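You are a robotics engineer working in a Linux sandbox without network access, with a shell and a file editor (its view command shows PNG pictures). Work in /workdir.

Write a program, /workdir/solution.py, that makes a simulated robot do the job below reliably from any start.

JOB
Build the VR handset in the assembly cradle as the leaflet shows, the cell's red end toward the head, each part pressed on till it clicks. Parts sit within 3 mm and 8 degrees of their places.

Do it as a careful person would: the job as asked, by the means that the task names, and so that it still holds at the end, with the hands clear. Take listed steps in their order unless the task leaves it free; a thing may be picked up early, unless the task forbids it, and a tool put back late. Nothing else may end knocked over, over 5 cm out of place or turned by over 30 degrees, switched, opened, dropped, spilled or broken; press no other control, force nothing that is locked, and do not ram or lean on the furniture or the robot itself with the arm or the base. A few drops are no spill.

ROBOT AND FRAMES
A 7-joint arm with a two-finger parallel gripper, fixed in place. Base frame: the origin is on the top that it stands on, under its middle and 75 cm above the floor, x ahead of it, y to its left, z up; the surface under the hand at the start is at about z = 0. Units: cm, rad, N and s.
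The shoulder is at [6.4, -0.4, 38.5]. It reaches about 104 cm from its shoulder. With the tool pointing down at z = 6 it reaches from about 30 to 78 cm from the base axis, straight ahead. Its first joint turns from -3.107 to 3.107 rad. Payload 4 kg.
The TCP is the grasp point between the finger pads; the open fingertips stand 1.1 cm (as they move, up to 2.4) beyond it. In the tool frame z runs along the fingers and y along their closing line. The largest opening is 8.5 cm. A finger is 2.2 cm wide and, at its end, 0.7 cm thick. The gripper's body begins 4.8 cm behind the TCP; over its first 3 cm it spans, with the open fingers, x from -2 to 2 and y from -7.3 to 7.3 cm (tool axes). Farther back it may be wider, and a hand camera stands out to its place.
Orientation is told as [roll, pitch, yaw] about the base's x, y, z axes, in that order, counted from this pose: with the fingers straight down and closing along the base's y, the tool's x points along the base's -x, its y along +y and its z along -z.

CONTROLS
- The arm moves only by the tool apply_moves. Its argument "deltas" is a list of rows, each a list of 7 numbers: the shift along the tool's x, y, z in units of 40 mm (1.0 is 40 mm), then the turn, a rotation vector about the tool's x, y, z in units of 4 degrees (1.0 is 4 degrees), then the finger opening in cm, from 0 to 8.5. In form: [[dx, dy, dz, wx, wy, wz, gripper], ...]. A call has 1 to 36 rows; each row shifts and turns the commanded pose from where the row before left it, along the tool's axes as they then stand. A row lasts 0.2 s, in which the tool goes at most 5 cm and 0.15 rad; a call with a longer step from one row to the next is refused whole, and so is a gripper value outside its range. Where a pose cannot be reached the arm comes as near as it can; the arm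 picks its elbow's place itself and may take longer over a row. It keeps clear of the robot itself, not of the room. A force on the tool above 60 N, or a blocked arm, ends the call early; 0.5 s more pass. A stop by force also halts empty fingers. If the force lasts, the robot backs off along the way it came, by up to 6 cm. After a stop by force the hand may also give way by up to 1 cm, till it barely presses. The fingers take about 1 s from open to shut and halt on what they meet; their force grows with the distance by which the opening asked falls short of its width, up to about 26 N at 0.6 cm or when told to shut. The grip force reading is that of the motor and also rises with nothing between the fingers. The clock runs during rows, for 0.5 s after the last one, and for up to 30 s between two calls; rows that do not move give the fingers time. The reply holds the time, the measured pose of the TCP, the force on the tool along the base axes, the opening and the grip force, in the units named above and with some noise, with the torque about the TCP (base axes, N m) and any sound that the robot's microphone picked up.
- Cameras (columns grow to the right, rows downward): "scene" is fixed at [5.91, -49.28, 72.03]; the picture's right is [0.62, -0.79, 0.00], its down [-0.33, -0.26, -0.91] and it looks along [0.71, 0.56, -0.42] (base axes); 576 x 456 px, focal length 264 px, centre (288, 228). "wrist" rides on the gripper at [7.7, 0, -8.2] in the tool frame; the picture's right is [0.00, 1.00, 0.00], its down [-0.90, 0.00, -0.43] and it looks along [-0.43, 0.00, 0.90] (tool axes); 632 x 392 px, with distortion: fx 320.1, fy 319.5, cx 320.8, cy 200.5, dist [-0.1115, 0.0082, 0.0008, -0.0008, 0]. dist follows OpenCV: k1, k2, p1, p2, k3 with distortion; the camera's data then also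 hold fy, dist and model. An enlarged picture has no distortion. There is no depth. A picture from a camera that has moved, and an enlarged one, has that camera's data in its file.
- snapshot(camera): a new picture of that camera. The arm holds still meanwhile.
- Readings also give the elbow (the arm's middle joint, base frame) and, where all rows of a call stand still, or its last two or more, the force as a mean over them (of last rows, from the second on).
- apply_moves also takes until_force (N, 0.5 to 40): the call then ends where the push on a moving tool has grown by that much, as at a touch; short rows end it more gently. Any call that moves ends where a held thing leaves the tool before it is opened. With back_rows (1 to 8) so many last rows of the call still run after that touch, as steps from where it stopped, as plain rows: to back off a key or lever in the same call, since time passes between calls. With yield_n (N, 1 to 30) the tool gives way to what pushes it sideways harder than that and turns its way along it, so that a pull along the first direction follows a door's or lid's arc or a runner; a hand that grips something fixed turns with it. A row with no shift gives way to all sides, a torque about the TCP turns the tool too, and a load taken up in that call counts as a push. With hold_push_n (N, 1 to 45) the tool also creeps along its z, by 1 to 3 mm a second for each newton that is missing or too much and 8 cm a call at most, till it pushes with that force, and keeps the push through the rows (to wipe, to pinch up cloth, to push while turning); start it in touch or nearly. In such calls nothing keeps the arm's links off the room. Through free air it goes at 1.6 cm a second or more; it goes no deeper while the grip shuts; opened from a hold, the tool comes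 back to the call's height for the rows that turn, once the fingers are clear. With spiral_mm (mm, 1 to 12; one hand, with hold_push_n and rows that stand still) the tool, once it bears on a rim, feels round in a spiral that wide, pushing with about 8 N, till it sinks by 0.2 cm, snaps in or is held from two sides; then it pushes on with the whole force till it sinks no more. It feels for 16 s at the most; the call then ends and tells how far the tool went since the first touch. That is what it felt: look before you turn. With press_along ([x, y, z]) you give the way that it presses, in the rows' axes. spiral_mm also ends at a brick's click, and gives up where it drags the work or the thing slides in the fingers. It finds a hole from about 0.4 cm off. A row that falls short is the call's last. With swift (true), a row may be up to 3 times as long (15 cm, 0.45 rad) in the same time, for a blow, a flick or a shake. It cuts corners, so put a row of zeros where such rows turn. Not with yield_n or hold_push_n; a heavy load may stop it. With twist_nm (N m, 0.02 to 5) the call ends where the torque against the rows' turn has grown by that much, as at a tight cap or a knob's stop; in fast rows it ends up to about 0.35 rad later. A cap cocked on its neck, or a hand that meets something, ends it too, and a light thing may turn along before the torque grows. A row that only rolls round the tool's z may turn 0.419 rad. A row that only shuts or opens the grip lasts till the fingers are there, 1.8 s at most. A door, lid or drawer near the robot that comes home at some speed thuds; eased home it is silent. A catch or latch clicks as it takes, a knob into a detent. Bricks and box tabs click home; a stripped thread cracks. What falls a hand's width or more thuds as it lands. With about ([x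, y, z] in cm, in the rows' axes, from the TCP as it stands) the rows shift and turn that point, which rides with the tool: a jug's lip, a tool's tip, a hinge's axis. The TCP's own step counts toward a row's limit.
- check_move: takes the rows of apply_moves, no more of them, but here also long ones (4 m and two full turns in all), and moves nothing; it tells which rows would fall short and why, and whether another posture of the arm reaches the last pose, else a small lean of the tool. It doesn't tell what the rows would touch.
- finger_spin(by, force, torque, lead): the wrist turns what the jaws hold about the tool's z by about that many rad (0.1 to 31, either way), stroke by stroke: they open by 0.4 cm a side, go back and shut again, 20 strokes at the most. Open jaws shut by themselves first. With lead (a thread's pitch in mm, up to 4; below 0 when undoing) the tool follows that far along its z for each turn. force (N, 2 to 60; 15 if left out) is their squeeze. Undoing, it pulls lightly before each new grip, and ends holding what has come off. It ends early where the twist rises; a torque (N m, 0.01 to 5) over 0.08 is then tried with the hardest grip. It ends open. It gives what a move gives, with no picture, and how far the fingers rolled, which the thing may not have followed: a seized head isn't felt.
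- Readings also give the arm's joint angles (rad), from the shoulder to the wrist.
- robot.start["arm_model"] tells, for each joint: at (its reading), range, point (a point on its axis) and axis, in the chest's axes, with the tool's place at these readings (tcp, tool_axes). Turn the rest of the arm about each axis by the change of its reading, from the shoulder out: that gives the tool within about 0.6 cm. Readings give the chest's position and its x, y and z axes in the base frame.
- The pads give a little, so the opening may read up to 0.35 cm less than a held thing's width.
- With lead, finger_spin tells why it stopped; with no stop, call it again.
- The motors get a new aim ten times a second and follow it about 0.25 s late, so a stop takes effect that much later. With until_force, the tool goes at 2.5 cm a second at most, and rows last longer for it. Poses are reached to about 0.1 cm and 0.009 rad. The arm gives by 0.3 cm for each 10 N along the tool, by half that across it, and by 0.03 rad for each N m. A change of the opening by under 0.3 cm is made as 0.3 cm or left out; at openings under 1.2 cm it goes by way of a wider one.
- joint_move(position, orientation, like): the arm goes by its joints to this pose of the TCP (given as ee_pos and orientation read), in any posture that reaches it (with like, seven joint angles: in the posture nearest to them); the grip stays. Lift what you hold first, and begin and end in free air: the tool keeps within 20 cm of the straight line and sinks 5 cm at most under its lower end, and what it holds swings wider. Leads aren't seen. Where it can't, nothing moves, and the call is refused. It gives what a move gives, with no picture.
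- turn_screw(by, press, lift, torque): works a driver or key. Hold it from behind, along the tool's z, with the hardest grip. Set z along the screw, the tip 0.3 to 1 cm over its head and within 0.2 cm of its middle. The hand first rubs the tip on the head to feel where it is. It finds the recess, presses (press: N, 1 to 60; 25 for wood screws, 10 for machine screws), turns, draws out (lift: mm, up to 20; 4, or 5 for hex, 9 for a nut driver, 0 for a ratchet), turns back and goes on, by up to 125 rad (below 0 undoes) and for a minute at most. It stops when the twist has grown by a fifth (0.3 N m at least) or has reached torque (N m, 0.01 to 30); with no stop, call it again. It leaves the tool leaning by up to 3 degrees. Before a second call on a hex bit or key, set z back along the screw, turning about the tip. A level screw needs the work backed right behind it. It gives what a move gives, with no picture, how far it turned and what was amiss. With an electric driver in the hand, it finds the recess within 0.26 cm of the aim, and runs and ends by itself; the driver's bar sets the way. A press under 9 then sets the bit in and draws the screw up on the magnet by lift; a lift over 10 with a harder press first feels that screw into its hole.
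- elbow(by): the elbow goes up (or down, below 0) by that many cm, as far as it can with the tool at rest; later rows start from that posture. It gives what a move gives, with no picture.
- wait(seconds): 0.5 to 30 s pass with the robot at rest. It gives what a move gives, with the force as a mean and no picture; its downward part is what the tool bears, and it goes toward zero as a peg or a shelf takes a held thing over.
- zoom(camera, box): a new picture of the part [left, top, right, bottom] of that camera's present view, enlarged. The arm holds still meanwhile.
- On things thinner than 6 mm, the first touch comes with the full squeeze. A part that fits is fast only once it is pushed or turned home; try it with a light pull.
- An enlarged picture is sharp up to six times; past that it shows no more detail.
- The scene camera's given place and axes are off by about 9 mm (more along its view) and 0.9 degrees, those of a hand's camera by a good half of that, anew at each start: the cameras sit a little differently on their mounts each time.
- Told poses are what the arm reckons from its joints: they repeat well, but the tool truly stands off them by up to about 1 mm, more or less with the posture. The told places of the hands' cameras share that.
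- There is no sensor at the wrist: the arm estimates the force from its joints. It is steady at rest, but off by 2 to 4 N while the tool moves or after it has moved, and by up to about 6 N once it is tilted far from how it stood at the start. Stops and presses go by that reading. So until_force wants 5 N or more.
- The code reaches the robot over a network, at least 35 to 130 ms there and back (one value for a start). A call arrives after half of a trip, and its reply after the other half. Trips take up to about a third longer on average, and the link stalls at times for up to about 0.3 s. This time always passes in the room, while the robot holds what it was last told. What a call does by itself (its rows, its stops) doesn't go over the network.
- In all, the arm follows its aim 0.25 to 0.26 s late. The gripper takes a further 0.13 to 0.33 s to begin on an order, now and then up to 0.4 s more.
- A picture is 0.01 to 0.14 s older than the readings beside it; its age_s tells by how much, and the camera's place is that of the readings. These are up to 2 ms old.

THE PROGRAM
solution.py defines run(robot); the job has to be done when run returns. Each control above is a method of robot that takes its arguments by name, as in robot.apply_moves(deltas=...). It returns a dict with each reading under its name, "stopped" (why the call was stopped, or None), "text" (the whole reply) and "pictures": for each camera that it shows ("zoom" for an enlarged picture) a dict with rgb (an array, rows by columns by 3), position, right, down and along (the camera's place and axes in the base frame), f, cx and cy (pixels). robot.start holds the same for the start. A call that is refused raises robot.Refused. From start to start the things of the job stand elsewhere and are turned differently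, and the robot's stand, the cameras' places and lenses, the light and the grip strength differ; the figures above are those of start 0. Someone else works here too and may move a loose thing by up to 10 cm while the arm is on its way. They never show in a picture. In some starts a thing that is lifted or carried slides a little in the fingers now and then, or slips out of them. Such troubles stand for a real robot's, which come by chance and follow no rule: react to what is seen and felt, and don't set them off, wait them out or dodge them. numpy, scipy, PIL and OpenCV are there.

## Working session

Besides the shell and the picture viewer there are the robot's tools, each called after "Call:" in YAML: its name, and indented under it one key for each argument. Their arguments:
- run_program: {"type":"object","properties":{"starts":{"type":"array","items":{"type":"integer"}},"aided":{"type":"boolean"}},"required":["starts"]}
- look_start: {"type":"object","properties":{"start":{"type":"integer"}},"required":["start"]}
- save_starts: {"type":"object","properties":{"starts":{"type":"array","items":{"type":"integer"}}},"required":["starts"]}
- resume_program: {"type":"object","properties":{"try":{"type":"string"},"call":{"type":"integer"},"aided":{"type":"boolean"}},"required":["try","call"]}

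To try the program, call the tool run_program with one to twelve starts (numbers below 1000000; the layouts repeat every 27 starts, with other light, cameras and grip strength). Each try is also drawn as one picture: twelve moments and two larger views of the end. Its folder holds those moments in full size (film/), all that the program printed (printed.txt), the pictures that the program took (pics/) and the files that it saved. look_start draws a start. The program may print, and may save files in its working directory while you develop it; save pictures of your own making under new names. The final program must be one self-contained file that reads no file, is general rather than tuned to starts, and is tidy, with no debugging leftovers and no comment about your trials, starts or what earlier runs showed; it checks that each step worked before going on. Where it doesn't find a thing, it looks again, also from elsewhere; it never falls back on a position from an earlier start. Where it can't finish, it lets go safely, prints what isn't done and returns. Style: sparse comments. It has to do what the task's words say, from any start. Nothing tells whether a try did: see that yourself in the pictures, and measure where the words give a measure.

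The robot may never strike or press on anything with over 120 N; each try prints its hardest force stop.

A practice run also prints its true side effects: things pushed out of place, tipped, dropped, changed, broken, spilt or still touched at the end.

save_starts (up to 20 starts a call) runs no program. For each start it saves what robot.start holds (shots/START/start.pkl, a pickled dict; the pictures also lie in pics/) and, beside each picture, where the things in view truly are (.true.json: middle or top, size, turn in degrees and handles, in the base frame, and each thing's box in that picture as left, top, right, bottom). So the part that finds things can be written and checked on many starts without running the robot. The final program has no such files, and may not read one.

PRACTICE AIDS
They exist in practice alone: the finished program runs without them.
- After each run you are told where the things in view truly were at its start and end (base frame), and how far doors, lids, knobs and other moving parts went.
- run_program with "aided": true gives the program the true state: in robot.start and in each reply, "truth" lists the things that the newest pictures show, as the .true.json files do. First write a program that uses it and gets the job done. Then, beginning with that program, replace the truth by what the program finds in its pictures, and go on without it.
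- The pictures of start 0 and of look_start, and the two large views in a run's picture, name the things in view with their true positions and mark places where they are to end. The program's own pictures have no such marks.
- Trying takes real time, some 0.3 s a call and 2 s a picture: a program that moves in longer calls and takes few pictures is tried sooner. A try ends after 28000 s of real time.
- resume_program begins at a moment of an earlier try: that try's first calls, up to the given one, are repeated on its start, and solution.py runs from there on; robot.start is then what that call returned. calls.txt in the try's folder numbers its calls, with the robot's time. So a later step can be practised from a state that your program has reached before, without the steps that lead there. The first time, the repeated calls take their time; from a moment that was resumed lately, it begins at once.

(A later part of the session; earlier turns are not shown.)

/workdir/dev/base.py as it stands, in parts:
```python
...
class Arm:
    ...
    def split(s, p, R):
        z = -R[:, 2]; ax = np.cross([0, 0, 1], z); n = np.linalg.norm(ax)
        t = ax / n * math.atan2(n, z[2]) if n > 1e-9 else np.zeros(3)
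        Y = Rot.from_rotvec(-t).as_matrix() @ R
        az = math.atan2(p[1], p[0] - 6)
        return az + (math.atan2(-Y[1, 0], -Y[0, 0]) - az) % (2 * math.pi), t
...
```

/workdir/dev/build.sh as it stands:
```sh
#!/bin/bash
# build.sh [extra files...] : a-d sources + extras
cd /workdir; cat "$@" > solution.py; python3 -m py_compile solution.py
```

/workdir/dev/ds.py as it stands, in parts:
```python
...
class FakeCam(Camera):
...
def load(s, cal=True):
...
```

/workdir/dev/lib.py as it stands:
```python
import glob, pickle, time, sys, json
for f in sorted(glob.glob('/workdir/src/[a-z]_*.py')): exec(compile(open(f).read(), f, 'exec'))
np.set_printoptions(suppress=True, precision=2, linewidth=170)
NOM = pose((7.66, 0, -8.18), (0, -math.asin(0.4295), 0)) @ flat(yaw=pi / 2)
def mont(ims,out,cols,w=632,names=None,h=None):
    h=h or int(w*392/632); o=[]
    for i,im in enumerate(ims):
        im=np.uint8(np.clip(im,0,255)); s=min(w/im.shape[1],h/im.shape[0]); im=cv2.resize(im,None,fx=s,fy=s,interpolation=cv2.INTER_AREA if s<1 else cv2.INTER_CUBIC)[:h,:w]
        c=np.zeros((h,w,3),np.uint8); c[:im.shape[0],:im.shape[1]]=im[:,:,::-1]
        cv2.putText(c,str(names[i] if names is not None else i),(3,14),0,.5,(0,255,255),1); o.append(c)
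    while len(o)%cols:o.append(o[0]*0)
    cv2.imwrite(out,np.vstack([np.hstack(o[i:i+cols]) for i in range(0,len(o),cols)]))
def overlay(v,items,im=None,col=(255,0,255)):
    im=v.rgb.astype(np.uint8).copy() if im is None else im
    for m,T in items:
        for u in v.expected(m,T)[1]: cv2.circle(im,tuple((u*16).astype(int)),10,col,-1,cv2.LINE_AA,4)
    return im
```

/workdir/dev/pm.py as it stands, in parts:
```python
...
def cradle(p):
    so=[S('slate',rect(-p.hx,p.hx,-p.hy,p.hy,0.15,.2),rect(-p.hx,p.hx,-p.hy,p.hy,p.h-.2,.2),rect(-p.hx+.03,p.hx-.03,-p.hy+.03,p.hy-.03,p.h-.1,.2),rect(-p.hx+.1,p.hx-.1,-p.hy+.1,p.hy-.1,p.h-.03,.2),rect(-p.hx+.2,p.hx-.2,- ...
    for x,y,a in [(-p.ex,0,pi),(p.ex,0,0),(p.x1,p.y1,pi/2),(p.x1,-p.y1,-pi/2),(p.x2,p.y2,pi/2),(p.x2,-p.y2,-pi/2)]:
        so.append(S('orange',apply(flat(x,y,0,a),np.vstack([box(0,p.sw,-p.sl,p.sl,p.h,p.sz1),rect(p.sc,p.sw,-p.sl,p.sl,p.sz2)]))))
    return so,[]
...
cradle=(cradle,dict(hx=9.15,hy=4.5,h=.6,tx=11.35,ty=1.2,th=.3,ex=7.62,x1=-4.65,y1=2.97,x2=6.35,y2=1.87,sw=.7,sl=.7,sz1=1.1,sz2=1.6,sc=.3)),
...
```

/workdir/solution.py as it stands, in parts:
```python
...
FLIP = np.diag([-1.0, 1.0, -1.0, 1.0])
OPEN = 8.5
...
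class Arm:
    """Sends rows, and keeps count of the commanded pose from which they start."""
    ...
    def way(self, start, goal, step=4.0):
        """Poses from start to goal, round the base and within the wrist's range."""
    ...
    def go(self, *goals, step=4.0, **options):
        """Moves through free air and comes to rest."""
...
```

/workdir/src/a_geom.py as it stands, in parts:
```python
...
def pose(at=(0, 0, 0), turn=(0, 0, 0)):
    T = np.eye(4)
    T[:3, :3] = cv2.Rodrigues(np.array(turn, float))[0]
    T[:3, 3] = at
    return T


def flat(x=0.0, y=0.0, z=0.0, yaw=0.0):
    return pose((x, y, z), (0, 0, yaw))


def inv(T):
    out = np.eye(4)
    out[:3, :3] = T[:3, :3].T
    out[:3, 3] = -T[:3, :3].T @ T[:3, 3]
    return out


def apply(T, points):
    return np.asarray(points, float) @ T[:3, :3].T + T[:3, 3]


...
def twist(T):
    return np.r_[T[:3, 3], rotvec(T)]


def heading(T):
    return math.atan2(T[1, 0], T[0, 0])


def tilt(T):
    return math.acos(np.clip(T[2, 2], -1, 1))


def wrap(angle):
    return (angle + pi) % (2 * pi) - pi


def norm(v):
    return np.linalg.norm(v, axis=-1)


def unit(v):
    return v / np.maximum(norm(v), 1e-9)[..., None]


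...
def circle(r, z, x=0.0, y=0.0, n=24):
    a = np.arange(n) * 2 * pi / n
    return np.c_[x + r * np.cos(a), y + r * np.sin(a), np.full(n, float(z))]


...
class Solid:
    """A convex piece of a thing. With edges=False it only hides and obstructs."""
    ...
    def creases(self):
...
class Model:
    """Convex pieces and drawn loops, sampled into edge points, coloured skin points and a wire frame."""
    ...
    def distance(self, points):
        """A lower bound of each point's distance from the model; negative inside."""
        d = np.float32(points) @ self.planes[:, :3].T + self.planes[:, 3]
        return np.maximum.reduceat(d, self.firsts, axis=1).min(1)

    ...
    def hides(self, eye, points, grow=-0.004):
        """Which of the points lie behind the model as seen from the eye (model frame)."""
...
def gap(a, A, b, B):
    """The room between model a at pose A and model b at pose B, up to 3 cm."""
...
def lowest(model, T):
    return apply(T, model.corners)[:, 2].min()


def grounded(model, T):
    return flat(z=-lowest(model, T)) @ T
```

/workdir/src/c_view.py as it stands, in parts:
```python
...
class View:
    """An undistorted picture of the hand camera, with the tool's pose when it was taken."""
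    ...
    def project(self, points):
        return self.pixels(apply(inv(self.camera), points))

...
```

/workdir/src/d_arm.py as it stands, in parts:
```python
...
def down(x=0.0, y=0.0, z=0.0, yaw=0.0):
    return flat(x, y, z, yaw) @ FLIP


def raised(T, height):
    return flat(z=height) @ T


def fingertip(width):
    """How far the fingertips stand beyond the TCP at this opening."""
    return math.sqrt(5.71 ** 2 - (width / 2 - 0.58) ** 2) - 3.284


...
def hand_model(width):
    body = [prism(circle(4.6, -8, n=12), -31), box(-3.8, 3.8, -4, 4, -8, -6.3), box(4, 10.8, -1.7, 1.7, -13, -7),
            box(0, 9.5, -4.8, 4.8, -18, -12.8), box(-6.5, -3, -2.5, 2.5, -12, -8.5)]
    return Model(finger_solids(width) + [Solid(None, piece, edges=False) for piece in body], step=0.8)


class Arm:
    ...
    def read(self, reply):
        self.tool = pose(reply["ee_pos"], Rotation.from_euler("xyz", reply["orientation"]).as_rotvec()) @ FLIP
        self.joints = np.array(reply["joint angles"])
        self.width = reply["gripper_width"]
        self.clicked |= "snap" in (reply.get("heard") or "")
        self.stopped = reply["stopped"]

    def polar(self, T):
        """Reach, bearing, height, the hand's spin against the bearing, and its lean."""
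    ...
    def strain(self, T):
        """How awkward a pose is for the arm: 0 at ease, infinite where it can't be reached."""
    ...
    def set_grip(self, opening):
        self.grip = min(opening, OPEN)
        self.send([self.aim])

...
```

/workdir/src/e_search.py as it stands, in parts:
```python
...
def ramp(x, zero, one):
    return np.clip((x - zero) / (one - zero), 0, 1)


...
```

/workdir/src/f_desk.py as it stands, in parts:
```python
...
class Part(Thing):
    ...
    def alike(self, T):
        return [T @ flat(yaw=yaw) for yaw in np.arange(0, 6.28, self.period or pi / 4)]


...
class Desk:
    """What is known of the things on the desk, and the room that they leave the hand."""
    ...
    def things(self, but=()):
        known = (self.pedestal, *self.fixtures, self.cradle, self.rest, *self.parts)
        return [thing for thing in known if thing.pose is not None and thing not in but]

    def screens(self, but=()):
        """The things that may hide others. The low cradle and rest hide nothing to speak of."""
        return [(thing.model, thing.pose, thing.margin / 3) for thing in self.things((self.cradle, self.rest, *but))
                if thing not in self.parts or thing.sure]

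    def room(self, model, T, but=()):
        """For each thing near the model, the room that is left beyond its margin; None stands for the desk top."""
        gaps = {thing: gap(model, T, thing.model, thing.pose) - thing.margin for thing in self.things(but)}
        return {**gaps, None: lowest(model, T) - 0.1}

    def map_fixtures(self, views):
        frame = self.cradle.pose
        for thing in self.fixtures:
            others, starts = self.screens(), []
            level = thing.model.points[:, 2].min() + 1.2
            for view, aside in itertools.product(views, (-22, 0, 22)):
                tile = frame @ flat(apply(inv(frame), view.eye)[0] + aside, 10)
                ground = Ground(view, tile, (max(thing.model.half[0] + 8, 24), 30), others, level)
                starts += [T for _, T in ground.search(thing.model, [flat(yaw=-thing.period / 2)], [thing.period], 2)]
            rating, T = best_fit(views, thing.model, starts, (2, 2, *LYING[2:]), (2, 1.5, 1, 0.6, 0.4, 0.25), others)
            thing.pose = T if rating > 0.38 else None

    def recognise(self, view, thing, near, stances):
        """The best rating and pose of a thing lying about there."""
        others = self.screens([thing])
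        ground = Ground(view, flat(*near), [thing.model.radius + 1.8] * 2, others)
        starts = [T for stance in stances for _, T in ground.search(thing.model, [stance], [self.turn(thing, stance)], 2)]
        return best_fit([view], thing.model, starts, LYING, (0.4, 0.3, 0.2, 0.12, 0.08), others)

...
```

```bash
cd /workdir && python3 - <<'EOF'
p='src/f_desk.py'; s=open(p).read()
old=s[s.index("    def screens(self"):s.index("    def room(self")]
s=s.replace(old,'''    def screens(self):
        """The tall things, which may hide others."""
        return [(thing.model, thing.pose, 0.3) for thing in self.things([self.cradle, self.rest, *self.parts])]

''').replace("self.screens([thing])","self.screens()")
s+='''
    def assembly(self):
        """One model of all that has been fitted, in the cradle's frame; at first, the bare cradle."""
        solids, loops = [], []
        for part in self.parts:
            if part.fitted:
                own_solids, own_loops = part.shape()
                solids += [Solid(None, apply(part.seat, solid.points), edges=solid.edges) for solid in own_solids]
                loops += [apply(part.seat, loop) for loop in own_loops]
        return Model(solids, loops, 0.15) if solids else self.cradle.model
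'''
open(p,'w').write(s)
EOF
cat > src/g_plan.py <<'EOF'


# ---------------------------------------------------------------- planning

HOVER = 3.0
LEANS = (0, 0.1, -0.1, 0.2, -0.2, 0.35, -0.35, 0.5, -0.5, 0.62, -0.62, 0.78, -0.78, 0.95, -0.95)
PARKING_COST = 6
BLOCKER_COST = 10


def backed(tool):
    """The pose from which the hand comes in along its fingers."""
    return tool @ flat(z=3.6 / min(tool[2, 2], -0.6))


@dataclass
class Move:
    """A way to take a part to its seat or to a free spot."""
    part: Part
    grasp: np.ndarray
    width: float
    opening: float
    target: np.ndarray
    fits: bool
    blockers: set
    cost: float


class Planner:
    def __init__(self, arm, desk):
        self.arm, self.desk = arm, desk
        self.failed = []

    def effort(self, tool):
        """The arm's strain, and more for a pose at which something has gone wrong before."""
        misses = [twist(inv(T) @ tool) for T in self.failed]
        return self.arm.strain(tool) + 2 * sum(norm(miss[:3]) < 1.5 and norm(miss[3:]) < 0.15 for miss in misses)

    def crowding(self, bodies, but=(), touch_desk=False):
        """The cost of the tight room round these bodies, and the loose parts that are in their way."""
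        cost, blockers = 0.0, set()
        for model, T in bodies:
            for thing, room in self.desk.room(model, T, but).items():
                loose = thing in self.desk.parts and not thing.fitted
                if room < 0 and loose:
                    blockers.add(thing)
                elif room < 0 and (thing or not touch_desk):
                    return math.inf, blockers
                elif thing:
                    cost = max(cost, 1.5 * ramp(room, 1.8 if thing.margin > 0.5 else 0.4, 0) ** 2)
        return cost + BLOCKER_COST * len(blockers), blockers

    def approach(self, part, tool, width, opening):
        """The cost of coming in to this pose and shutting or opening the fingers there."""
        hand, start = hand_model(round(opening, 1)), backed(tool)
        half_way = pose((start - tool)[:3, 3] / 2) @ tool
        return self.crowding([(hand, tool), (hand_model(round(width, 1)), tool), (hand, half_way), (hand, start)], [part])

    def grasps(self, part):
        """Tool poses on the part, with their grips and costs, cheapest first."""
        found = []
        for grip, half_turn in itertools.product(part.grips, (0, pi)):
            frame = part.pose @ flat(grip.x, grip.y, grip.z, grip.yaw + half_turn)
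            if tilt(part.pose) > 0.75:
                if abs(frame[2, 1]) > 0.25:
                    continue
                middle = apply(part.pose, (grip.x, grip.y, part.model.centre[2]))
                frame = flat(*middle[:2], lowest(part.model, part.pose) + 0.2, math.atan2(-frame[0, 1], frame[1, 1]))
            for lean, roll, lift in itertools.product(LEANS, (0, 0.13, -0.13), (0, 0.2)):
                edge = 1.1 * np.clip(lean / 0.9, -1, 1)
                height = lift + (1.1 - abs(edge)) * abs(math.sin(lean)) + abs(roll) * grip.width / 4
                if abs(lean) > 0.3 and tilt(part.pose) < 0.75 and part.shape is not board_shape:
                    height += 0.2 - grip.z
                tool = frame @ pose((0, 0, height), (roll, lean, 0)) @ down(-edge, 0, fingertip(grip.width))
                cost = grip.cost + 2 * abs(lean) + 2 * tilt(tool @ FLIP) ** 2 + 25 * abs(roll) + 6 * lift
                cost += max(self.effort(tool), self.effort(backed(tool)))
                found.append((cost, tool, grip, grip.firm and abs(lean) < 0.3 and not roll and tilt(part.pose) < 0.75))
        return sorted((grasp for grasp in found if grasp[0] < math.inf), key=lambda grasp: grasp[0])

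    def seating(self, part, held, width):
        """The cheapest way to seat a part that is held so: cost, the part's pose and what is in the way."""
        best = math.inf, None, set()
        for target in part.alike(self.desk.cradle.pose @ part.seat):
            tool = raised(target, 0.8 * part.rolls) @ inv(held)
            cost = self.effort(raised(tool, HOVER))
            if cost < best[0]:
                tight, blockers = self.approach(part, tool, width, width + 0.7)
                if cost + tight < best[0]:
                    best = cost + tight, target, blockers
        return best

    def free_spots(self, part):
        """Places in front of the cradle to put a part down, roomiest and nearest first."""
        spots = apply(self.desk.cradle.pose, [(x, y, 1) for x in range(-24, 25, 2) for y in range(-24, -7, 2)])
        room = np.min([thing.model.distance(apply(inv(thing.pose), spots + (0, 0, z))) - 7 * thing.margin
                       for thing in self.desk.things([part]) for z in (0, 8)], axis=0) - part.model.radius
        reach = norm(spots[:, :2] - self.arm.axis)
        cost = np.maximum(5 - room, 0) ** 2 + np.maximum(abs(reach - 47) - 10, 0) + 0.1 * norm(spots - part.middle)
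        return [spots[k] for k in np.argsort(cost)[:9:4] if room[k] > 0.5]

    def parking(self, part, held, width, spots):
        """The cheapest way to put down a part that is held so: upright, or else on its side."""
        poses = [np.eye(4)]
        if held[2, 2] > 0.1:
            pitch = math.atan2(held[0, 2], held[2, 2])
            poses = [FLIP @ pose(turn=(0, side - pitch, 0)) @ held for side in (pi / 2, -pi / 2)]
        options = []
        for (rank, spot), T, yaw in itertools.product(enumerate(spots), poses, np.arange(8) * pi / 4):
            T = flat(yaw=heading(self.desk.cradle.pose) + yaw) @ T
            target = grounded(part.model, pose(spot - apply(T, part.model.centre)) @ T)
            tool = raised(target @ inv(held), 0.15)
            if tilt(tool @ FLIP) < 1.1:
                options.append((self.effort(tool) + 0.5 * rank + 0.3 * abs(wrap(yaw)), target, tool))
        for cost, target, tool in sorted(options, key=lambda option: option[0])[:10]:
            cost += self.approach(part, tool, width, width + 1.2)[0] + tilt(tool @ FLIP) ** 2
            if cost < BLOCKER_COST:
                return cost + PARKING_COST * (1 + (tilt(target) > 0.5)), target, set()
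        return math.inf, None, set()

    def move(self, part, fit=True):
        """The cheapest move of the part: to its seat if that is asked and one grasp does it, else to a free spot."""
        best, spots = None, self.free_spots(part)
        for cost, tool, grip, firm in self.grasps(part):
            held, may_fit = inv(tool) @ part.pose, fit and firm
            if best and cost + (0 if may_fit else PARKING_COST) >= best.cost:
                continue
            ways = [(*self.approach(part, tool, grip.width, grip.width + slack), slack) for slack in (1.5, 0.7)]
            tight, blockers, slack = min(ways, key=lambda way: way[0] - way[2])
            cost += tight + 1.5 - slack
            if cost >= (best.cost if best else math.inf):
                continue
            end = seat = self.seating(part, held, grip.width) if may_fit else (math.inf,)
            if seat[0] > PARKING_COST and not (best and cost + PARKING_COST >= best.cost):
                spot = self.parking(part, held, grip.width, spots)
                end = spot if spot[0] < seat[0] and not (may_fit and seat[2]) else seat
            if cost + end[0] < (best.cost if best else math.inf):
                best = Move(part, tool, grip.width, grip.width + slack, end[1], end is seat, blockers | end[2], cost + end[0])
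        return best

    def burdens(self, part):
        """The loose parts that lie on this one, or where the handset is to be."""
        shell = self.desk.parts[0]
        loose = [other for other in self.desk.things([part]) if other in self.desk.parts and not other.fitted]
        seats = [raised(self.desk.cradle.pose @ shell.seat, z) for z in (0, 1.5, 3)]
        return [other for other in loose
                if min(gap(shell.model, T, other.model, other.pose) for T in seats) < 0.4
                or min(gap(part.model, raised(part.pose, z), other.model, other.pose) for z in (0.6, 1.2)) < -0.04
                and other.middle[2] > other.model.centre[2] + 0.3]

    def is_clear(self, poses, bodies, ends, but):
        for tool in poses:
            spare = min(0.12 * norm(ends - tool[:3, 3]).min(), 1.0)
            if self.arm.strain(tool) == math.inf and spare > 0.5:
                return False
            for model, offset in bodies:
                if min(self.desk.room(model, tool @ offset, but).values()) < spare - 0.15:
                    return False
        return True

    def route(self, goal, opening, part=None, held=None):
        """Waypoints on a low, free way to the goal, or None."""
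        start = self.arm.aim
        ends = np.array([start[:3, 3], goal[:3, 3]])
        bodies = [(hand_model(round(opening, 1)), np.eye(4))] + ([(part.model, held)] if part else [])

        def clear(a, b):
            return self.is_clear(self.arm.way(a, b, 2)[:-1], bodies, ends, [part])

        @functools.cache
        def exit_clear(end, k):
            return clear((start, goal)[end], shifts[k] @ (start, goal)[end])

        rise = abs(ends[1, 2] - ends[0, 2])
        shifts = [flat(z=z) for z in (0, 2, 4, 7, 12, 20, 30, 40, rise)]
        shifts += [pose(point) for r, z in ((5, 0), (6, 4), (14, 5), (14, 30)) for point in circle(r, z, n=8)]
        pairs = sorted(itertools.product(range(len(shifts)), repeat=2), key=lambda pair: (
            1.2 * sum(norm(shifts[k][:3, 3]) for k in pair)
            + norm(ends[0] - ends[1] + (shifts[pair[0]] - shifts[pair[1]])[:3, 3])))
        open_pairs = (pair for pair in pairs if exit_clear(0, pair[0]) and exit_clear(1, pair[1]))
        for tries, (a, b) in enumerate(open_pairs):
            if (tries < 30 or a == b or tries % 7 == 0) and clear(shifts[a] @ start, shifts[b] @ goal):
                return [shifts[a] @ start] * bool(a) + [shifts[b] @ goal] * bool(b) + [goal]
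        return None

    def vantages(self, point, radius, earlier=()):
        """Tool poses that show a patch of the desk, best first, from another side than the earlier eyes."""
        eye = np.array([7.7, 0, -8.2])
        ring = np.vstack([point, circle(min(radius, 3), 0, n=6) + point, circle(radius, 0, n=6) + point])
        spin = self.arm.polar(self.arm.aim)[3]
        options = []
        for yaw, lean, far in itertools.product(np.arange(12) * pi / 6, (0, 0.3, -0.3, 0.6, -0.6), (1, 1.5)):
            aim = eye + far * max(18, radius / 0.36) * np.array([-0.225, 0, 0.974])
            tool = flat(*point, yaw) @ pose(turn=(0, lean, 0)) @ FLIP @ pose(-aim)
            cost = self.effort(tool) + abs(lean) + far + 0.25 * abs(self.arm.polar(tool)[3] - spin)
            if cost < math.inf:
                at = apply(tool, eye)
                cost += 8 * sum(model.hides(apply(inv(T), at), apply(inv(T), ring)).mean() for model, T, _ in self.desk.screens())
                cost += 5 * sum(ramp(norm(unit(at - point) - unit(other - point)), 0.55, 0.2) for other in earlier)
                options.append((cost, tool))
        for _, tool in sorted(options, key=lambda option: option[0]):
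            if min(self.desk.room(hand_model(OPEN), tool).values()) > 1:
                yield tool
EOF
cat > dev/t8.py <<'EOF'
exec(open('/workdir/dev/ds.py').read())
D=pickle.load(open('dev/cache/desk.pkl','rb'))
class R: start=pickle.load(open('shots/1/start.pkl','rb'))
for s in [int(a) for a in sys.argv[1:]] or sorted(D):
    d=Desk(); arm=Arm(R); pl=Planner(arm,d); out=f'{s}:'; t0=time.time()
    for t in (*d.fixtures,d.cradle,d.rest,*d.parts): t.pose=D[s].get(t.name)
    if s==52: d.parts[1].pose=flat(34,17.5,1.45,-1.66)
    if s==41: d.parts[1].pose=raised(d.parts[1].pose,1.45)
    if s==31: d.parts[6].pose=d.parts[1].pose@flat(1,0); d.parts[1].pose=raised(d.parts[1].pose,1.5)
    for p in d.parts:
        while gap(p.model,p.pose,d.cradle.model,d.cradle.pose)<-.05 or gap(p.model,p.pose,d.rest.model,d.rest.pose)<-.05: p.pose=raised(p.pose,.1)
    arm.aim=d.cradle.pose@down(0,-5,14,pi/2)
    def do(p,fit,depth=0):
        global out
        for b in pl.burdens(p) if fit else []:
            return do(b,False,depth+1)
        m=pl.move(p,fit)
        if m is None: out+=f' {p.name[-5:]} NOPLAN'; p.fitted=True; p.pose=d.cradle.pose@p.seat; return
        if m.blockers and depth<3: out+=f' [{p.name[-5:]} blocked]'; return do(list(m.blockers)[0],False,depth+1)
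        held=inv(m.grasp)@p.pose
        r1=pl.route(backed(m.grasp),m.opening); arm.aim=backed(m.grasp)
        h=raised(m.target@inv(held),HOVER); r2=pl.route(h,m.width,p,held); arm.aim=h
        out+=f" {p.name.split()[-1][:3]}{'' if m.fits else ' PARK'} {m.cost:.1f}"+(f' t{tilt(m.grasp@FLIP):.1f}' if tilt(m.grasp@FLIP)>.05 else '')+f" r{len(r1) if r1 else 'X'}{len(r2) if r2 else 'X'}|"
        p.pose=m.target; p.fitted=m.fits
    for p in d.parts:
        for k in range(5):
            if not p.fitted: do(p,True)
    print(out,f'{time.time()-t0:.0f}s',flush=True)
EOF
timeout 550 python3 dev/t8.py
```

```text
27: she 0.2 rX1| board NOPLAN mod 0.9 r11| key 0.9 t0.2 r11| key 2.2 t0.2 r11| pla 1.6 t0.2 r12| cap 0.2 r21| cel 0.9 r11| cov PARK 18.7 t0.8 r11| cov 0.7 r11| 12s
28: she 0.5 t0.2 r31| boa 1.1 t0.1 r11| odule NOPLAN key 0.7 t0.1 r11| key 2.3 t0.2 r11| pla 0.4 r12| cap 0.6 t0.1 r22| cel 0.1 r12| cov 2.2 r11| 7s
29: she 0.0 r21| boa 0.8 r11| mod 1.0 r11| key 0.8 t0.1 r11| key 3.4 t0.2 r12| pla 1.4 t0.2 r11| cap 0.2 r11| cel 1.2 t0.1 r22| cov 0.9 r1X| 7s
30: she 0.1 r31| boa 0.9 r12| mod 1.7 t0.2 r11| key 0.8 t0.1 r11| key 2.3 t0.2 r12| pla 0.4 r12| cap 0.2 r11| cel PARK 10.3 t0.6 r13| cel 0.2 r11| cov 1.2 r11| 9s
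31: she 0.1 r21| boa 2.3 t0.2 r21| mod 1.9 t0.2 r12| key 1.2 t0.1 r11| d key NOPLAN pla 0.7 t0.1 r12| cap 1.4 t0.2 r11| cel 0.2 r11| cov 1.5 r11| 6s
32: she 0.9 r31| boa 0.8 r11| mod 0.9 r11| key 0.8 t0.1 r11| key 2.3 t0.2 r11| pla 1.5 r11| cap 0.2 r21| cel 1.4 r11| cov PARK 7.9 t0.5 r11| cov 0.7 r11| 14s
33: she 0.3 t0.1 r21| boa PARK 10.1 t0.6 r23| boa 0.8 r11| mod 2.6 t0.2 r13| key 0.8 t0.1 r11| key PARK 7.3 t0.3 r23| key 2.2 t0.2 r11| pla 1.4 t0.2 r12| cap 0.2 r11| cel 1.9 r12| cov 0.8 r13| 14s
34: she 0.4 r23| boa 2.7 t0.2 r11| mod 0.8 r11| key 0.8 t0.1 r11| key 2.3 t0.2 r12| pla 0.8 r1X| cap 0.4 t0.1 r11| cel 0.2 r23| cov 0.8 r11| 8s
35: she 0.7 r31| boa 0.9 r11| mod 0.8 r11| key 0.8 t0.1 r11| key 2.2 t0.2 r11| pla 0.5 r12| cap 0.2 r11| cel PARK 9.0 r12| cel 0.1 r11| cov 1.4 r11| 8s
36: cel PARK 6.1 r11| she 0.0 r11| boa 2.5 t0.2 r22| mod 4.0 t0.2 r23| key PARK 9.6 t0.6 r22| key 0.8 t0.1 r11| key PARK 9.1 t0.6 r12| key 2.2 t0.2 r11| pla 0.4 r12| cap 1.4 t0.2 r22| cel 0.1 r11| cov 1.6 r12| 8s
37: she 0.8 t0.1 r11| boa 0.9 r11| mod 4.4 t0.1 r12| key PARK 8.0 t0.5 r21| key 0.7 t0.1 r11| key 2.2 t0.2 r11| pla 0.4 r12| cap PARK 10.3 t0.6 r11| cap 0.2 r11| cel 0.1 r12| cov 0.8 r11| 11s
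38: she 0.1 r21| boa PARK 11.6 t0.8 r22| boa 0.8 r11| mod 2.5 t0.2 r13| key PARK 13.7 t0.5 r12| key 0.7 t0.1 r11| key 2.7 t0.2 r12| pla 0.4 r12| cap 0.3 t0.1 r11| cel 0.2 r11| cov 0.9 r12| 16s
39: boa PARK 6.9 t0.1 r11| she 0.2 r11| boa 0.8 r11| mod 0.9 r11| key 0.8 t0.1 r11| key 2.9 t0.2 r12| pla 0.4 r12| cap 0.9 t0.2 r11| cel 0.6 r13| cov 1.0 r11| 8s
40: she 0.1 r21| boa 0.9 r11| mod 1.5 t0.1 r11| key 0.8 t0.1 r11| key 2.2 t0.2 r11| pla PARK 7.9 t0.3 r33| pla 0.4 r12| cap 0.2 r11| cel 0.8 r11| cov 2.5 r11| 8s
41: she 1.3 r22| boa 1.2 t0.1 r11| mod 0.9 r11| key 0.7 t0.1 r11| key 3.5 t0.2 r33| pla 1.5 t0.2 r12| cap 0.2 r21| cel 1.6 r12| cov 2.0 r11| 6s
42: boa PARK 6.6 t0.1 r21| she 0.1 r11| boa 0.8 r11| mod 0.9 r11| key 0.8 t0.2 r11| key 2.2 t0.2 r11| pla 2.2 t0.2 r12| cap 0.5 t0.1 r2X| cel 0.2 r11| cov 1.3 r11| 7s
43: she 0.8 r21| boa 1.8 r11| mod PARK 8.4 t0.5 r13| mod 0.8 r11| key 0.8 t0.1 r11| key 2.6 t0.2 r22| pla 0.5 r11| cap 0.2 r11| cel 0.5 r11| cov 0.9 r11| 8s
44: she 0.9 r21| boa 1.8 r11| mod 1.1 r11| key PARK 9.7 t0.6 r13| key 0.8 t0.1 r11| key PARK 8.0 t0.3 r11| key 2.2 t0.2 r11| pla 0.4 r12| cap 0.2 r11| cel 0.1 r11| cov 0.7 r11| 17s
45: she 0.1 r11| boa 1.5 r12| mod 0.8 r11| t key NOPLAN key 2.2 t0.2 r22| pla 0.6 t0.1 r12| cap 0.2 r11| cel 1.8 r12| cov PARK 11.2 t0.2 r11| cov 0.7 r11| 10s
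46: she 0.3 r13| boa PARK 7.3 t0.3 r11| boa 0.8 r11| mod 2.8 t0.2 r12| key 0.8 t0.1 r33| key PARK 11.8 t0.2 r1X| key 2.2 t0.2 r11| pla 0.9 r12| cap 0.6 t0.1 r2X| cel 0.9 r12| cov 1.5 r11| 17s
47: she 0.1 r21| boa 2.4 t0.1 r11| mod 0.8 r11| key 0.7 t0.1 r11| key 4.2 t0.2 r12| pla 0.4 r12| cap 0.2 r11| cel 0.2 r12| cov 1.2 r11| 6s
48: she 0.0 r21| boa 1.5 r11| mod 2.0 t0.2 r11| key 0.8 t0.1 r11| key 3.2 t0.2 r13| pla 0.4 r12| cap 0.9 t0.2 r13| cel 0.1 r11| cov 3.1 t0.1 r1X| 8s
49: boa PARK 6.9 r11| she 0.4 r13| boa 0.8 r11| mod 2.2 r33| key 0.8 t0.1 r11| key 3.7 t0.2 r11| pla 0.4 r12| cap 0.3 t0.1 r11| cel 1.3 r12| cov 1.0 r12| 7s
50: she 0.0 r21| boa 0.9 r11| mod 0.8 r11| key 0.8 t0.1 r11| key 2.2 t0.2 r11| pla 0.5 r1X| cap 0.5 t0.1 r11| cel 1.2 t0.2 r12| cov PARK 10.2 t0.2 r11| cov 0.7 r11| 11s
51: boa PARK 6.1 r11| she 0.0 r11| boa 0.8 r11| mod PARK 9.2 t0.6 r13| mod 0.8 r11| key 0.8 t0.1 r11| key 2.3 t0.2 r11| pla 0.4 r12| cap 0.3 t0.1 r11| cel PARK 10.3 t0.8 r21| cel 0.2 r11| cov 0.7 r11| 13s
52: she 0.1 r21| boa 1.5 r11| mod 1.2 t0.1 r11| key 3.6 t0.2 r11| key 2.3 t0.2 r12| pla 0.7 r12| cap 0.2 r11| cel 0.7 t0.2 r11| cov 0.7 r11| 6s
53: cel PARK 9.2 t0.2 r11| she 0.6 r11| boa PARK 8.6 t0.2 r23| boa 0.8 r11| mod 2.9 t0.2 r11| key 0.7 t0.1 r11| key 2.3 t0.2 r11| pla 0.4 r11| cap 0.2 r11| cel 0.2 r12| cov 3.6 t0.2 r1X| 9s
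```

```bash
cd /workdir && cat > dev/t9.py <<'EOF'
exec(open('/workdir/dev/ds.py').read())
D=pickle.load(open('dev/cache/desk.pkl','rb'))
class R: start=pickle.load(open('shots/1/start.pkl','rb'))
for s,i in ((27,1),(28,2),(31,4),(45,3)):
    d=Desk(); arm=Arm(R); pl=Planner(arm,d)
    for t in (*d.fixtures,d.cradle,d.rest,*d.parts): t.pose=D[s].get(t.name)
    for p in d.parts[:i]: p.fitted=True; p.pose=d.cradle.pose@p.seat
    p=d.parts[i]; G=pl.grasps(p); print(s,p.name,p.middle,round(heading(p.pose)*57),len(G),'rest',d.rest.middle, 'cradle', d.cradle.middle)
    rows=[]
    for cost,tool,grip,*_ in G:
        r={}
        for T in (tool,backed(tool)):
            for k,v in d.room(hand_model(round(grip.width+.7,1)),T,[p]).items(): r[k]=min(r.get(k,9),v)
        rows.append((min(r.values()),arm.polar(tool)[3:],{(k.name if k else 'desk'):round(v,2) for k,v in r.items() if v<0}))
    for r in sorted(rows,key=lambda r:-r[0])[:3]: print('   ',*r)
EOF
python3 dev/t9.py
```

```text
27 circuit board [31.76 34.12  0.66] -28 248 rest [16.63 11.86  0.75] cradle [40.16 18.48  0.81]
    -0.9290245056152344 [ 0.19  0.24 -0.59] {'leaflet': -0.93}
    -1.0448959350585938 [ 0.19  0.24 -0.59] {'leaflet': -1.04}
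    -1.2172191619873047 [-1.39  0.02 -0.13] {'leaflet': -1.06, 'stand': -1.22}
28 stick module [18.18 24.04  1.2 ] 84 764 rest [26.61  6.5   0.75] cradle [50.23 13.47  0.8 ]
    -0.09430747032165532 [ 1.96 -0.09 -0.04] {'stand': -0.09}
    -0.11427431106567387 [ 1.96 -0.09 -0.04] {'stand': -0.11}
    -0.14111642837524419 [-1.17  0.14 -0.08] {'pedestal': -0.09, 'stand': -0.14}
31 second key [ 4.4  22.1   0.95] 67 604 rest [11.5  16.58  0.75] cradle [35.12 23.5   0.81]
    -0.6192161560058593 [2.68 0.23 0.76] {'pedestal': -0.62, 'stand': -0.55, 'desk': np.float64(-0.05)}
    -0.6212818145751953 [2.69 0.16 0.61] {'pedestal': -0.62, 'desk': np.float64(-0.06)}
    -0.6649543762207031 [2.7  0.34 0.7 ] {'pedestal': -0.66, 'stand': -0.62}
45 first key [47.61 13.07  0.95] 79 1012 rest [23.38  7.2   0.75] cradle [44.95 -4.67  0.8 ]
    -0.15883045196533208 [-0.5  -0.46 -0.83] {'stand': -0.16}
    -0.26164226531982426 [-0.5  -0.46 -0.83] {'stand': -0.26}
    -0.3081577301025391 [ 1.11  0.79 -0.54] {'leaflet': -0.31, 'lower shell': -0.13}
```

```bash
cd /workdir && cat > dev/x4.py <<'EOF'

import pickle
def run(robot):
    arm = Arm(robot); L = []
    sc = robot.start["pictures"]["scene"]; eye = np.array(sc["position"]); R = np.column_stack([sc[k] for k in ("right", "down", "along")])
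    arm.go(raised(arm.aim, 45 - arm.tool[2, 3]))
    p = np.array([45., -10, 52]); a = math.atan2(*(eye - p)[1::-1])
    for yaw, w in ((a, 2.0), (a, 6.5), (a - pi / 2, 2.0), (a - pi, 2.0)):
        arm.grip = w
        arm.go(down(*p, yaw)); arm.set_grip(w)
        q = (p + (0, 0, 9) - eye) @ R; u = q[:2] / q[2] * sc["f"] + (sc["cx"], sc["cy"])
        r = robot.zoom(camera="scene", box=[int(v) for v in (*(u - (60, 66)), *(u + (60, 66)))])
        L.append((r["pictures"]["zoom"], arm.tool, arm.width))
    pickle.dump(L, open("log.pkl", "wb"))
    r = robot.check_move(deltas=[[0, 0, 0, 0, 0, 60, 2], [20, 0, 0, 0, 0, 0, 2]]); print(r)
    r = robot.elbow(by=25); print(r["text"])
EOF
dev/build.sh src/[a-e]_*.py dev/x4.py
```

```text
(no output)
```

Call:
run_program:
  starts: [48]
  aided: true

```text
start 48: the program crashed; ended at 10 s after 4 calls; force stops 0; side effects: none; picture: runs/020_start48/film.png
truly, at the start (base frame, cm): lower shell middle [69.6, 14.9, 1.0], turned 6.0 degrees; circuit board middle [53.8, 8.0, 0.7], turned 152.0 degrees; stick module middle [17.3, 20.5, 1.2], turned 2.0 degrees; square key middle [23.2, 31.8, 1.0], turned -150.0 degrees; square key middle [42.7, 4.4, 1.0], turned -29.0 degrees; face plate middle [45.8, 11.1, 0.9], turned 10.0 degrees; thumb cap middle [43.8, 29.1, 0.8], turned -20.0 degrees; battery cell middle [35.6, 4.1, 0.7], turned -37.0 degrees; battery cover middle [72.5, 28.2, 0.8], turned -72.0 degrees; leaflet middle [67.0, 40.8, 14.2], turned 0.0 degrees; parts rest middle [26.5, 16.5, 0.8], turned 0.0 degrees; blue binder middle [91.5, 23.5, 9.2], turned 0.0 degrees
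truly, at the end (base frame, cm): lower shell middle [69.6, 14.9, 1.0], turned 6.0 degrees; circuit board middle [53.8, 8.0, 0.7], turned 152.0 degrees; stick module middle [17.3, 20.5, 1.2], turned 2.0 degrees; square key middle [23.2, 31.8, 1.0], turned -150.0 degrees; square key middle [42.7, 4.4, 1.0], turned -29.0 degrees; face plate middle [45.8, 11.1, 0.9], turned 10.0 degrees; battery cell middle [35.6, 4.1, 0.7], turned -37.0 degrees; battery cover middle [72.5, 28.2, 0.8], turned -72.0 degrees
Traceback (most recent call last):
  File "solution.py", line 791, in run
    r = robot.zoom(camera="scene", box=[int(v) for v in (*(u - (60, 66)), *(u + (60, 66)))])
Refused: -85 is not a number from 0 to 456
```

```bash
cd /workdir && python3 -c "
import pickle
for s in range(27):
    d=pickle.load(open(f'shots/{s}/start.pkl','rb'));c=d['pictures']['scene'];print(s,c['position'],[round(v,2) for v in c['along']],round(c['f']),d['chest position'])" | head -27
```

```text
0 [  5.91 -49.28  72.03] [np.float64(0.71), np.float64(0.56), np.float64(-0.42)] 264 [-0.01, 0.01, 38.48]
1 [ 21.92 -63.82  56.08] [np.float64(-0.06), np.float64(0.92), np.float64(-0.39)] 243 [0.02, -0.0, 38.47]
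2 [22.59 49.48 55.57] [np.float64(0.46), np.float64(-0.41), np.float64(-0.79)] 216 [0.01, 0.02, 38.48]
3 [  5.67 -49.21  55.83] [np.float64(0.53), np.float64(0.62), np.float64(-0.58)] 275 [0.01, -0.01, 38.48]
4 [  5.   -63.98  56.09] [np.float64(0.0), np.float64(0.8), np.float64(-0.59)] 254 [0.02, 0.0, 38.48]
5 [ 5.85 49.69 71.67] [np.float64(0.66), np.float64(-0.24), np.float64(-0.71)] 289 [0.0, -0.01, 38.47]
6 [21.93 64.18 55.6 ] [np.float64(-0.06), np.float64(-0.64), np.float64(-0.76)] 222 [0.01, -0.02, 38.47]
7 [22.23 49.24 55.57] [np.float64(0.18), np.float64(-0.59), np.float64(-0.78)] 236 [-0.0, 0.0, 38.47]
8 [39.45 64.47 71.55] [np.float64(-0.43), np.float64(-0.42), np.float64(-0.8)] 227 [0.01, -0.01, 38.5]
9 [ 22.73 -64.09  56.08] [np.float64(0.57), np.float64(0.72), np.float64(-0.4)] 251 [-0.0, 0.01, 38.48]
10 [22.22 63.79 72.23] [np.float64(0.17), np.float64(-0.95), np.float64(-0.27)] 240 [0.01, 0.01, 38.47]
11 [  5.69 -64.46  71.64] [np.float64(0.53), np.float64(0.42), np.float64(-0.73)] 275 [-0.01, -0.0, 38.49]
12 [22.55 49.45 71.56] [np.float64(0.43), np.float64(-0.43), np.float64(-0.8)] 271 [-0.02, 0.01, 38.48]
13 [ 40.49 -63.87  72.24] [np.float64(0.38), np.float64(0.89), np.float64(-0.26)] 240 [0.0, -0.01, 38.46]
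14 [ 22.   -64.39  71.45] [np.float64(0.0), np.float64(0.48), np.float64(-0.88)] 250 [0.0, 0.01, 38.46]
15 [ 22.52 -49.09  55.85] [np.float64(0.41), np.float64(0.72), np.float64(-0.56)] 286 [-0.01, -0.0, 38.47]
16 [39.68 49.63 71.4 ] [np.float64(-0.25), np.float64(-0.29), np.float64(-0.92)] 256 [-0.02, -0.01, 38.5]
17 [ 5.98 49.8  71.79] [np.float64(0.77), np.float64(-0.16), np.float64(-0.62)] 200 [0.01, 0.02, 38.48]
18 [ 22.1  -49.2   55.59] [np.float64(0.07), np.float64(0.63), np.float64(-0.77)] 244 [-0.02, 0.01, 38.48]
19 [22.19 49.26 55.55] [np.float64(0.14), np.float64(-0.58), np.float64(-0.8)] 250 [0.01, 0.02, 38.47]
20 [  6.06 -49.33  56.32] [np.float64(0.83), np.float64(0.52), np.float64(-0.2)] 247 [0.01, 0.0, 38.47]
21 [22.55 49.55 71.51] [np.float64(0.43), np.float64(-0.35), np.float64(-0.83)] 238 [0.02, -0.0, 38.47]
22 [ 40.16 -63.81  56.15] [np.float64(0.13), np.float64(0.93), np.float64(-0.34)] 255 [0.01, -0.01, 38.46]
23 [ 40.16 -63.77  56.27] [np.float64(0.13), np.float64(0.96), np.float64(-0.24)] 266 [-0.03, -0.0, 38.48]
24 [ 40.24 -48.92  55.9 ] [np.float64(0.19), np.float64(0.85), np.float64(-0.49)] 285 [0.01, 0.0, 38.47]
25 [22.59 49.55 55.54] [np.float64(0.46), np.float64(-0.35), np.float64(-0.82)] 269 [0.01, -0.01, 38.48]
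26 [ 22.36 -63.99  55.87] [np.float64(0.28), np.float64(0.78), np.float64(-0.55)] 250 [-0.01, 0.0, 38.48]
```

```bash
cd /workdir && sed -i 's/p = np.array(\[45., -10, 52\])/p = np.array([46., -20, 46])/; s/(60, 66)/(70, 76)/g' dev/x4.py && dev/build.sh src/[a-e]_*.py dev/x4.py
```

```text
(no output)
```

Call:
run_program:
  starts: [23]
  aided: true

```text
start 23: the program ran to its end; ended at 19 s after 15 calls; force stops 0; side effects: none; picture: runs/021_start23/film.png
truly, at the start (base frame, cm): lower shell middle [60.4, 3.8, 1.0], turned -13.0 degrees; circuit board middle [39.3, 27.6, 1.0], turned -2.0 degrees; stick module middle [36.7, 12.0, 1.2], turned -65.0 degrees; square key middle [51.4, 13.9, 1.0], turned 163.0 degrees; square key middle [48.8, 10.1, 1.0], turned 124.0 degrees; face plate middle [69.9, 19.8, 0.9], turned -178.0 degrees; thumb cap middle [58.3, 17.6, 0.8], turned -125.0 degrees; battery cell middle [18.3, 25.6, 0.7], turned 41.0 degrees; battery cover middle [78.7, 23.5, 0.8], turned 87.0 degrees; leaflet middle [64.5, 41.1, 14.2], turned 2.0 degrees; parts rest middle [26.5, 16.5, 0.8], turned 0.0 degrees
truly, at the end (base frame, cm): lower shell middle [60.4, 3.8, 1.0], turned -13.0 degrees; circuit board middle [39.3, 27.6, 1.0], turned -2.0 degrees; stick module middle [36.7, 12.0, 1.2], turned -65.0 degrees; square key middle [51.4, 13.9, 1.0], turned 163.0 degrees; square key middle [48.8, 10.1, 1.0], turned 124.0 degrees; face plate middle [69.9, 19.8, 0.9], turned -178.0 degrees; battery cell middle [18.3, 25.6, 0.7], turned 41.0 degrees; battery cover middle [78.7, 23.5, 0.8], turned 87.0 degrees
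{'stopped': None, 'text': 'would fall short: row 1, 2 (row 1: joint 6, 7 at its end (1 is at the shoulder); short by 0.1 cm and 1.466 rad; no clear posture reaches the last pose from here)', 'would fall short': 'row 1, 2 (row 1: joint 6, 7 at its end (1 is at the shoulder); short by 0.1 cm and 1.466 rad; no clear posture reaches the last pose from here)', 'truth': [{'name': 'lower shell', 'centre': [60.4, 3.8, 1.0], 'size': [15.1, 5.8, 2.0], 'yaw': -13.0, 'tilt': 0, 'foot_top_z': [0.0, 2.1]}, {'name': 'circuit board', 'centre': [39.3, 27.6, 1.0], 'size': [4.3, 4.3, 1.3], 'yaw': -2.0, 'tilt': 9, 'foot_top_z': [0.0, 2.0]}, {'name': 'stick module', 'centre': [36.7, 12.0, 1.2], 'size': [1.6, 1.6, 2.4], 'yaw': -65.0, 'tilt': 0, 'foot_top_z': [0.0, 2.5]}, {'name': 'square key', 'centre': [51.4, 13.9, 1.0], 'size': [1.3, 1.3, 1.9], 'yaw': 163.0, 'tilt': 0, 'foot_top_z': [0.0, 1.9]}, {'name': 'square key', 'centre': [48.8, 10.1, 1.0], 'size': [1.3, 1.3, 1.9], 'yaw': 124.0, 'tilt': 0, 'foot_top_z': [0.0, 1.9]}, {'name': 'face plate', 'centre': [69.9, 19.8, 0.9], 'size': [5.8, 5.8, 1.8], 'yaw': -178.0, 'tilt': 0, 'foot_top_z': [0.0, 1.8]}, {'name': 'thumb cap', 'centre': [58.3, 17.6, 0.8], 'size': [1.8, 1.8, 1.5], 'yaw': -125.0, 'tilt': 0, 'foot_top_z': [0.0, 1.5]}, {'name': 'battery cell', 'centre': [18.3, 25.6, 0.7], 'size': [5.0, 1.4, 1.4], 'yaw': 41.0, 'tilt': 0, 'foot_top_z': [0.0, 1.4]}, {'name': 'battery cover', 'centre': [78.7, 23.5, 0.8], 'size': [9.2, 3.6, 1.5], 'yaw': 87.0, 'tilt': 0, 'foot_top_z': [0.0, 1.5]}], 'pictures': {}}
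time: 18.8
ee_pos: [46.03, -19.98, 46.05]
orientation: [0.0, 0.004, 1.442]
wrist_force: [1.8, 1.8, 1.3]
torque: [-0.15, 0.19, -0.08]
gripper_width: 1.95
gripper_force: 0.1
joint angles: [-0.361, 0.319, 0.152, 1.299, -0.044, 1.525, -1.192]
elbow: [18.31, -5.21, 78.39]
out of reach, approached as far as the arm can: row 1
chest position: [-0.03, -0.0, 38.48]
chest axes: [[1.0, 0.0, 0.0], [0.0, 1.0, 0.0], [0.0, 0.0, 1.0]]
```

```bash
cd /workdir && cat > dev/t10.py <<'EOF'
exec(open('/workdir/dev/ds.py').read())
L=pickle.load(open(sorted(glob.glob('runs/*_start23/log.pkl'))[-1],'rb')); ims=[]
for pic,tool,w in L:
    cam=pose(pic['position'],Rotation.from_matrix(np.column_stack([pic[k] for k in('right','down','along')])).as_rotvec())
    v=View(pic,cam@pose(turn=eval(sys.argv[1])),FakeCam(np.eye(4))); m=hand_model(round(w,1))
    im=cv2.resize(np.uint8(255*(v.rgb/255)**.55),None,fx=1.5,fy=1.5)
    for s in m.solids:
        for a,b,l,r in s.creases():
            e=apply(inv(tool),v.eye)
            if (l@(a-e))*(r@(a-e))<0: cv2.line(im,*[tuple((v.project(apply(tool,p))*1.5*16).astype(int)) for p in(a,b)],(255,0,255),1,cv2.LINE_AA,4)
    ims.append(im)
mont(ims,'view/a.png',2,700,None,760)
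EOF
rm -f view/a.png; python3 dev/t10.py "(0,0,0)"
```

```text
(no output)
```

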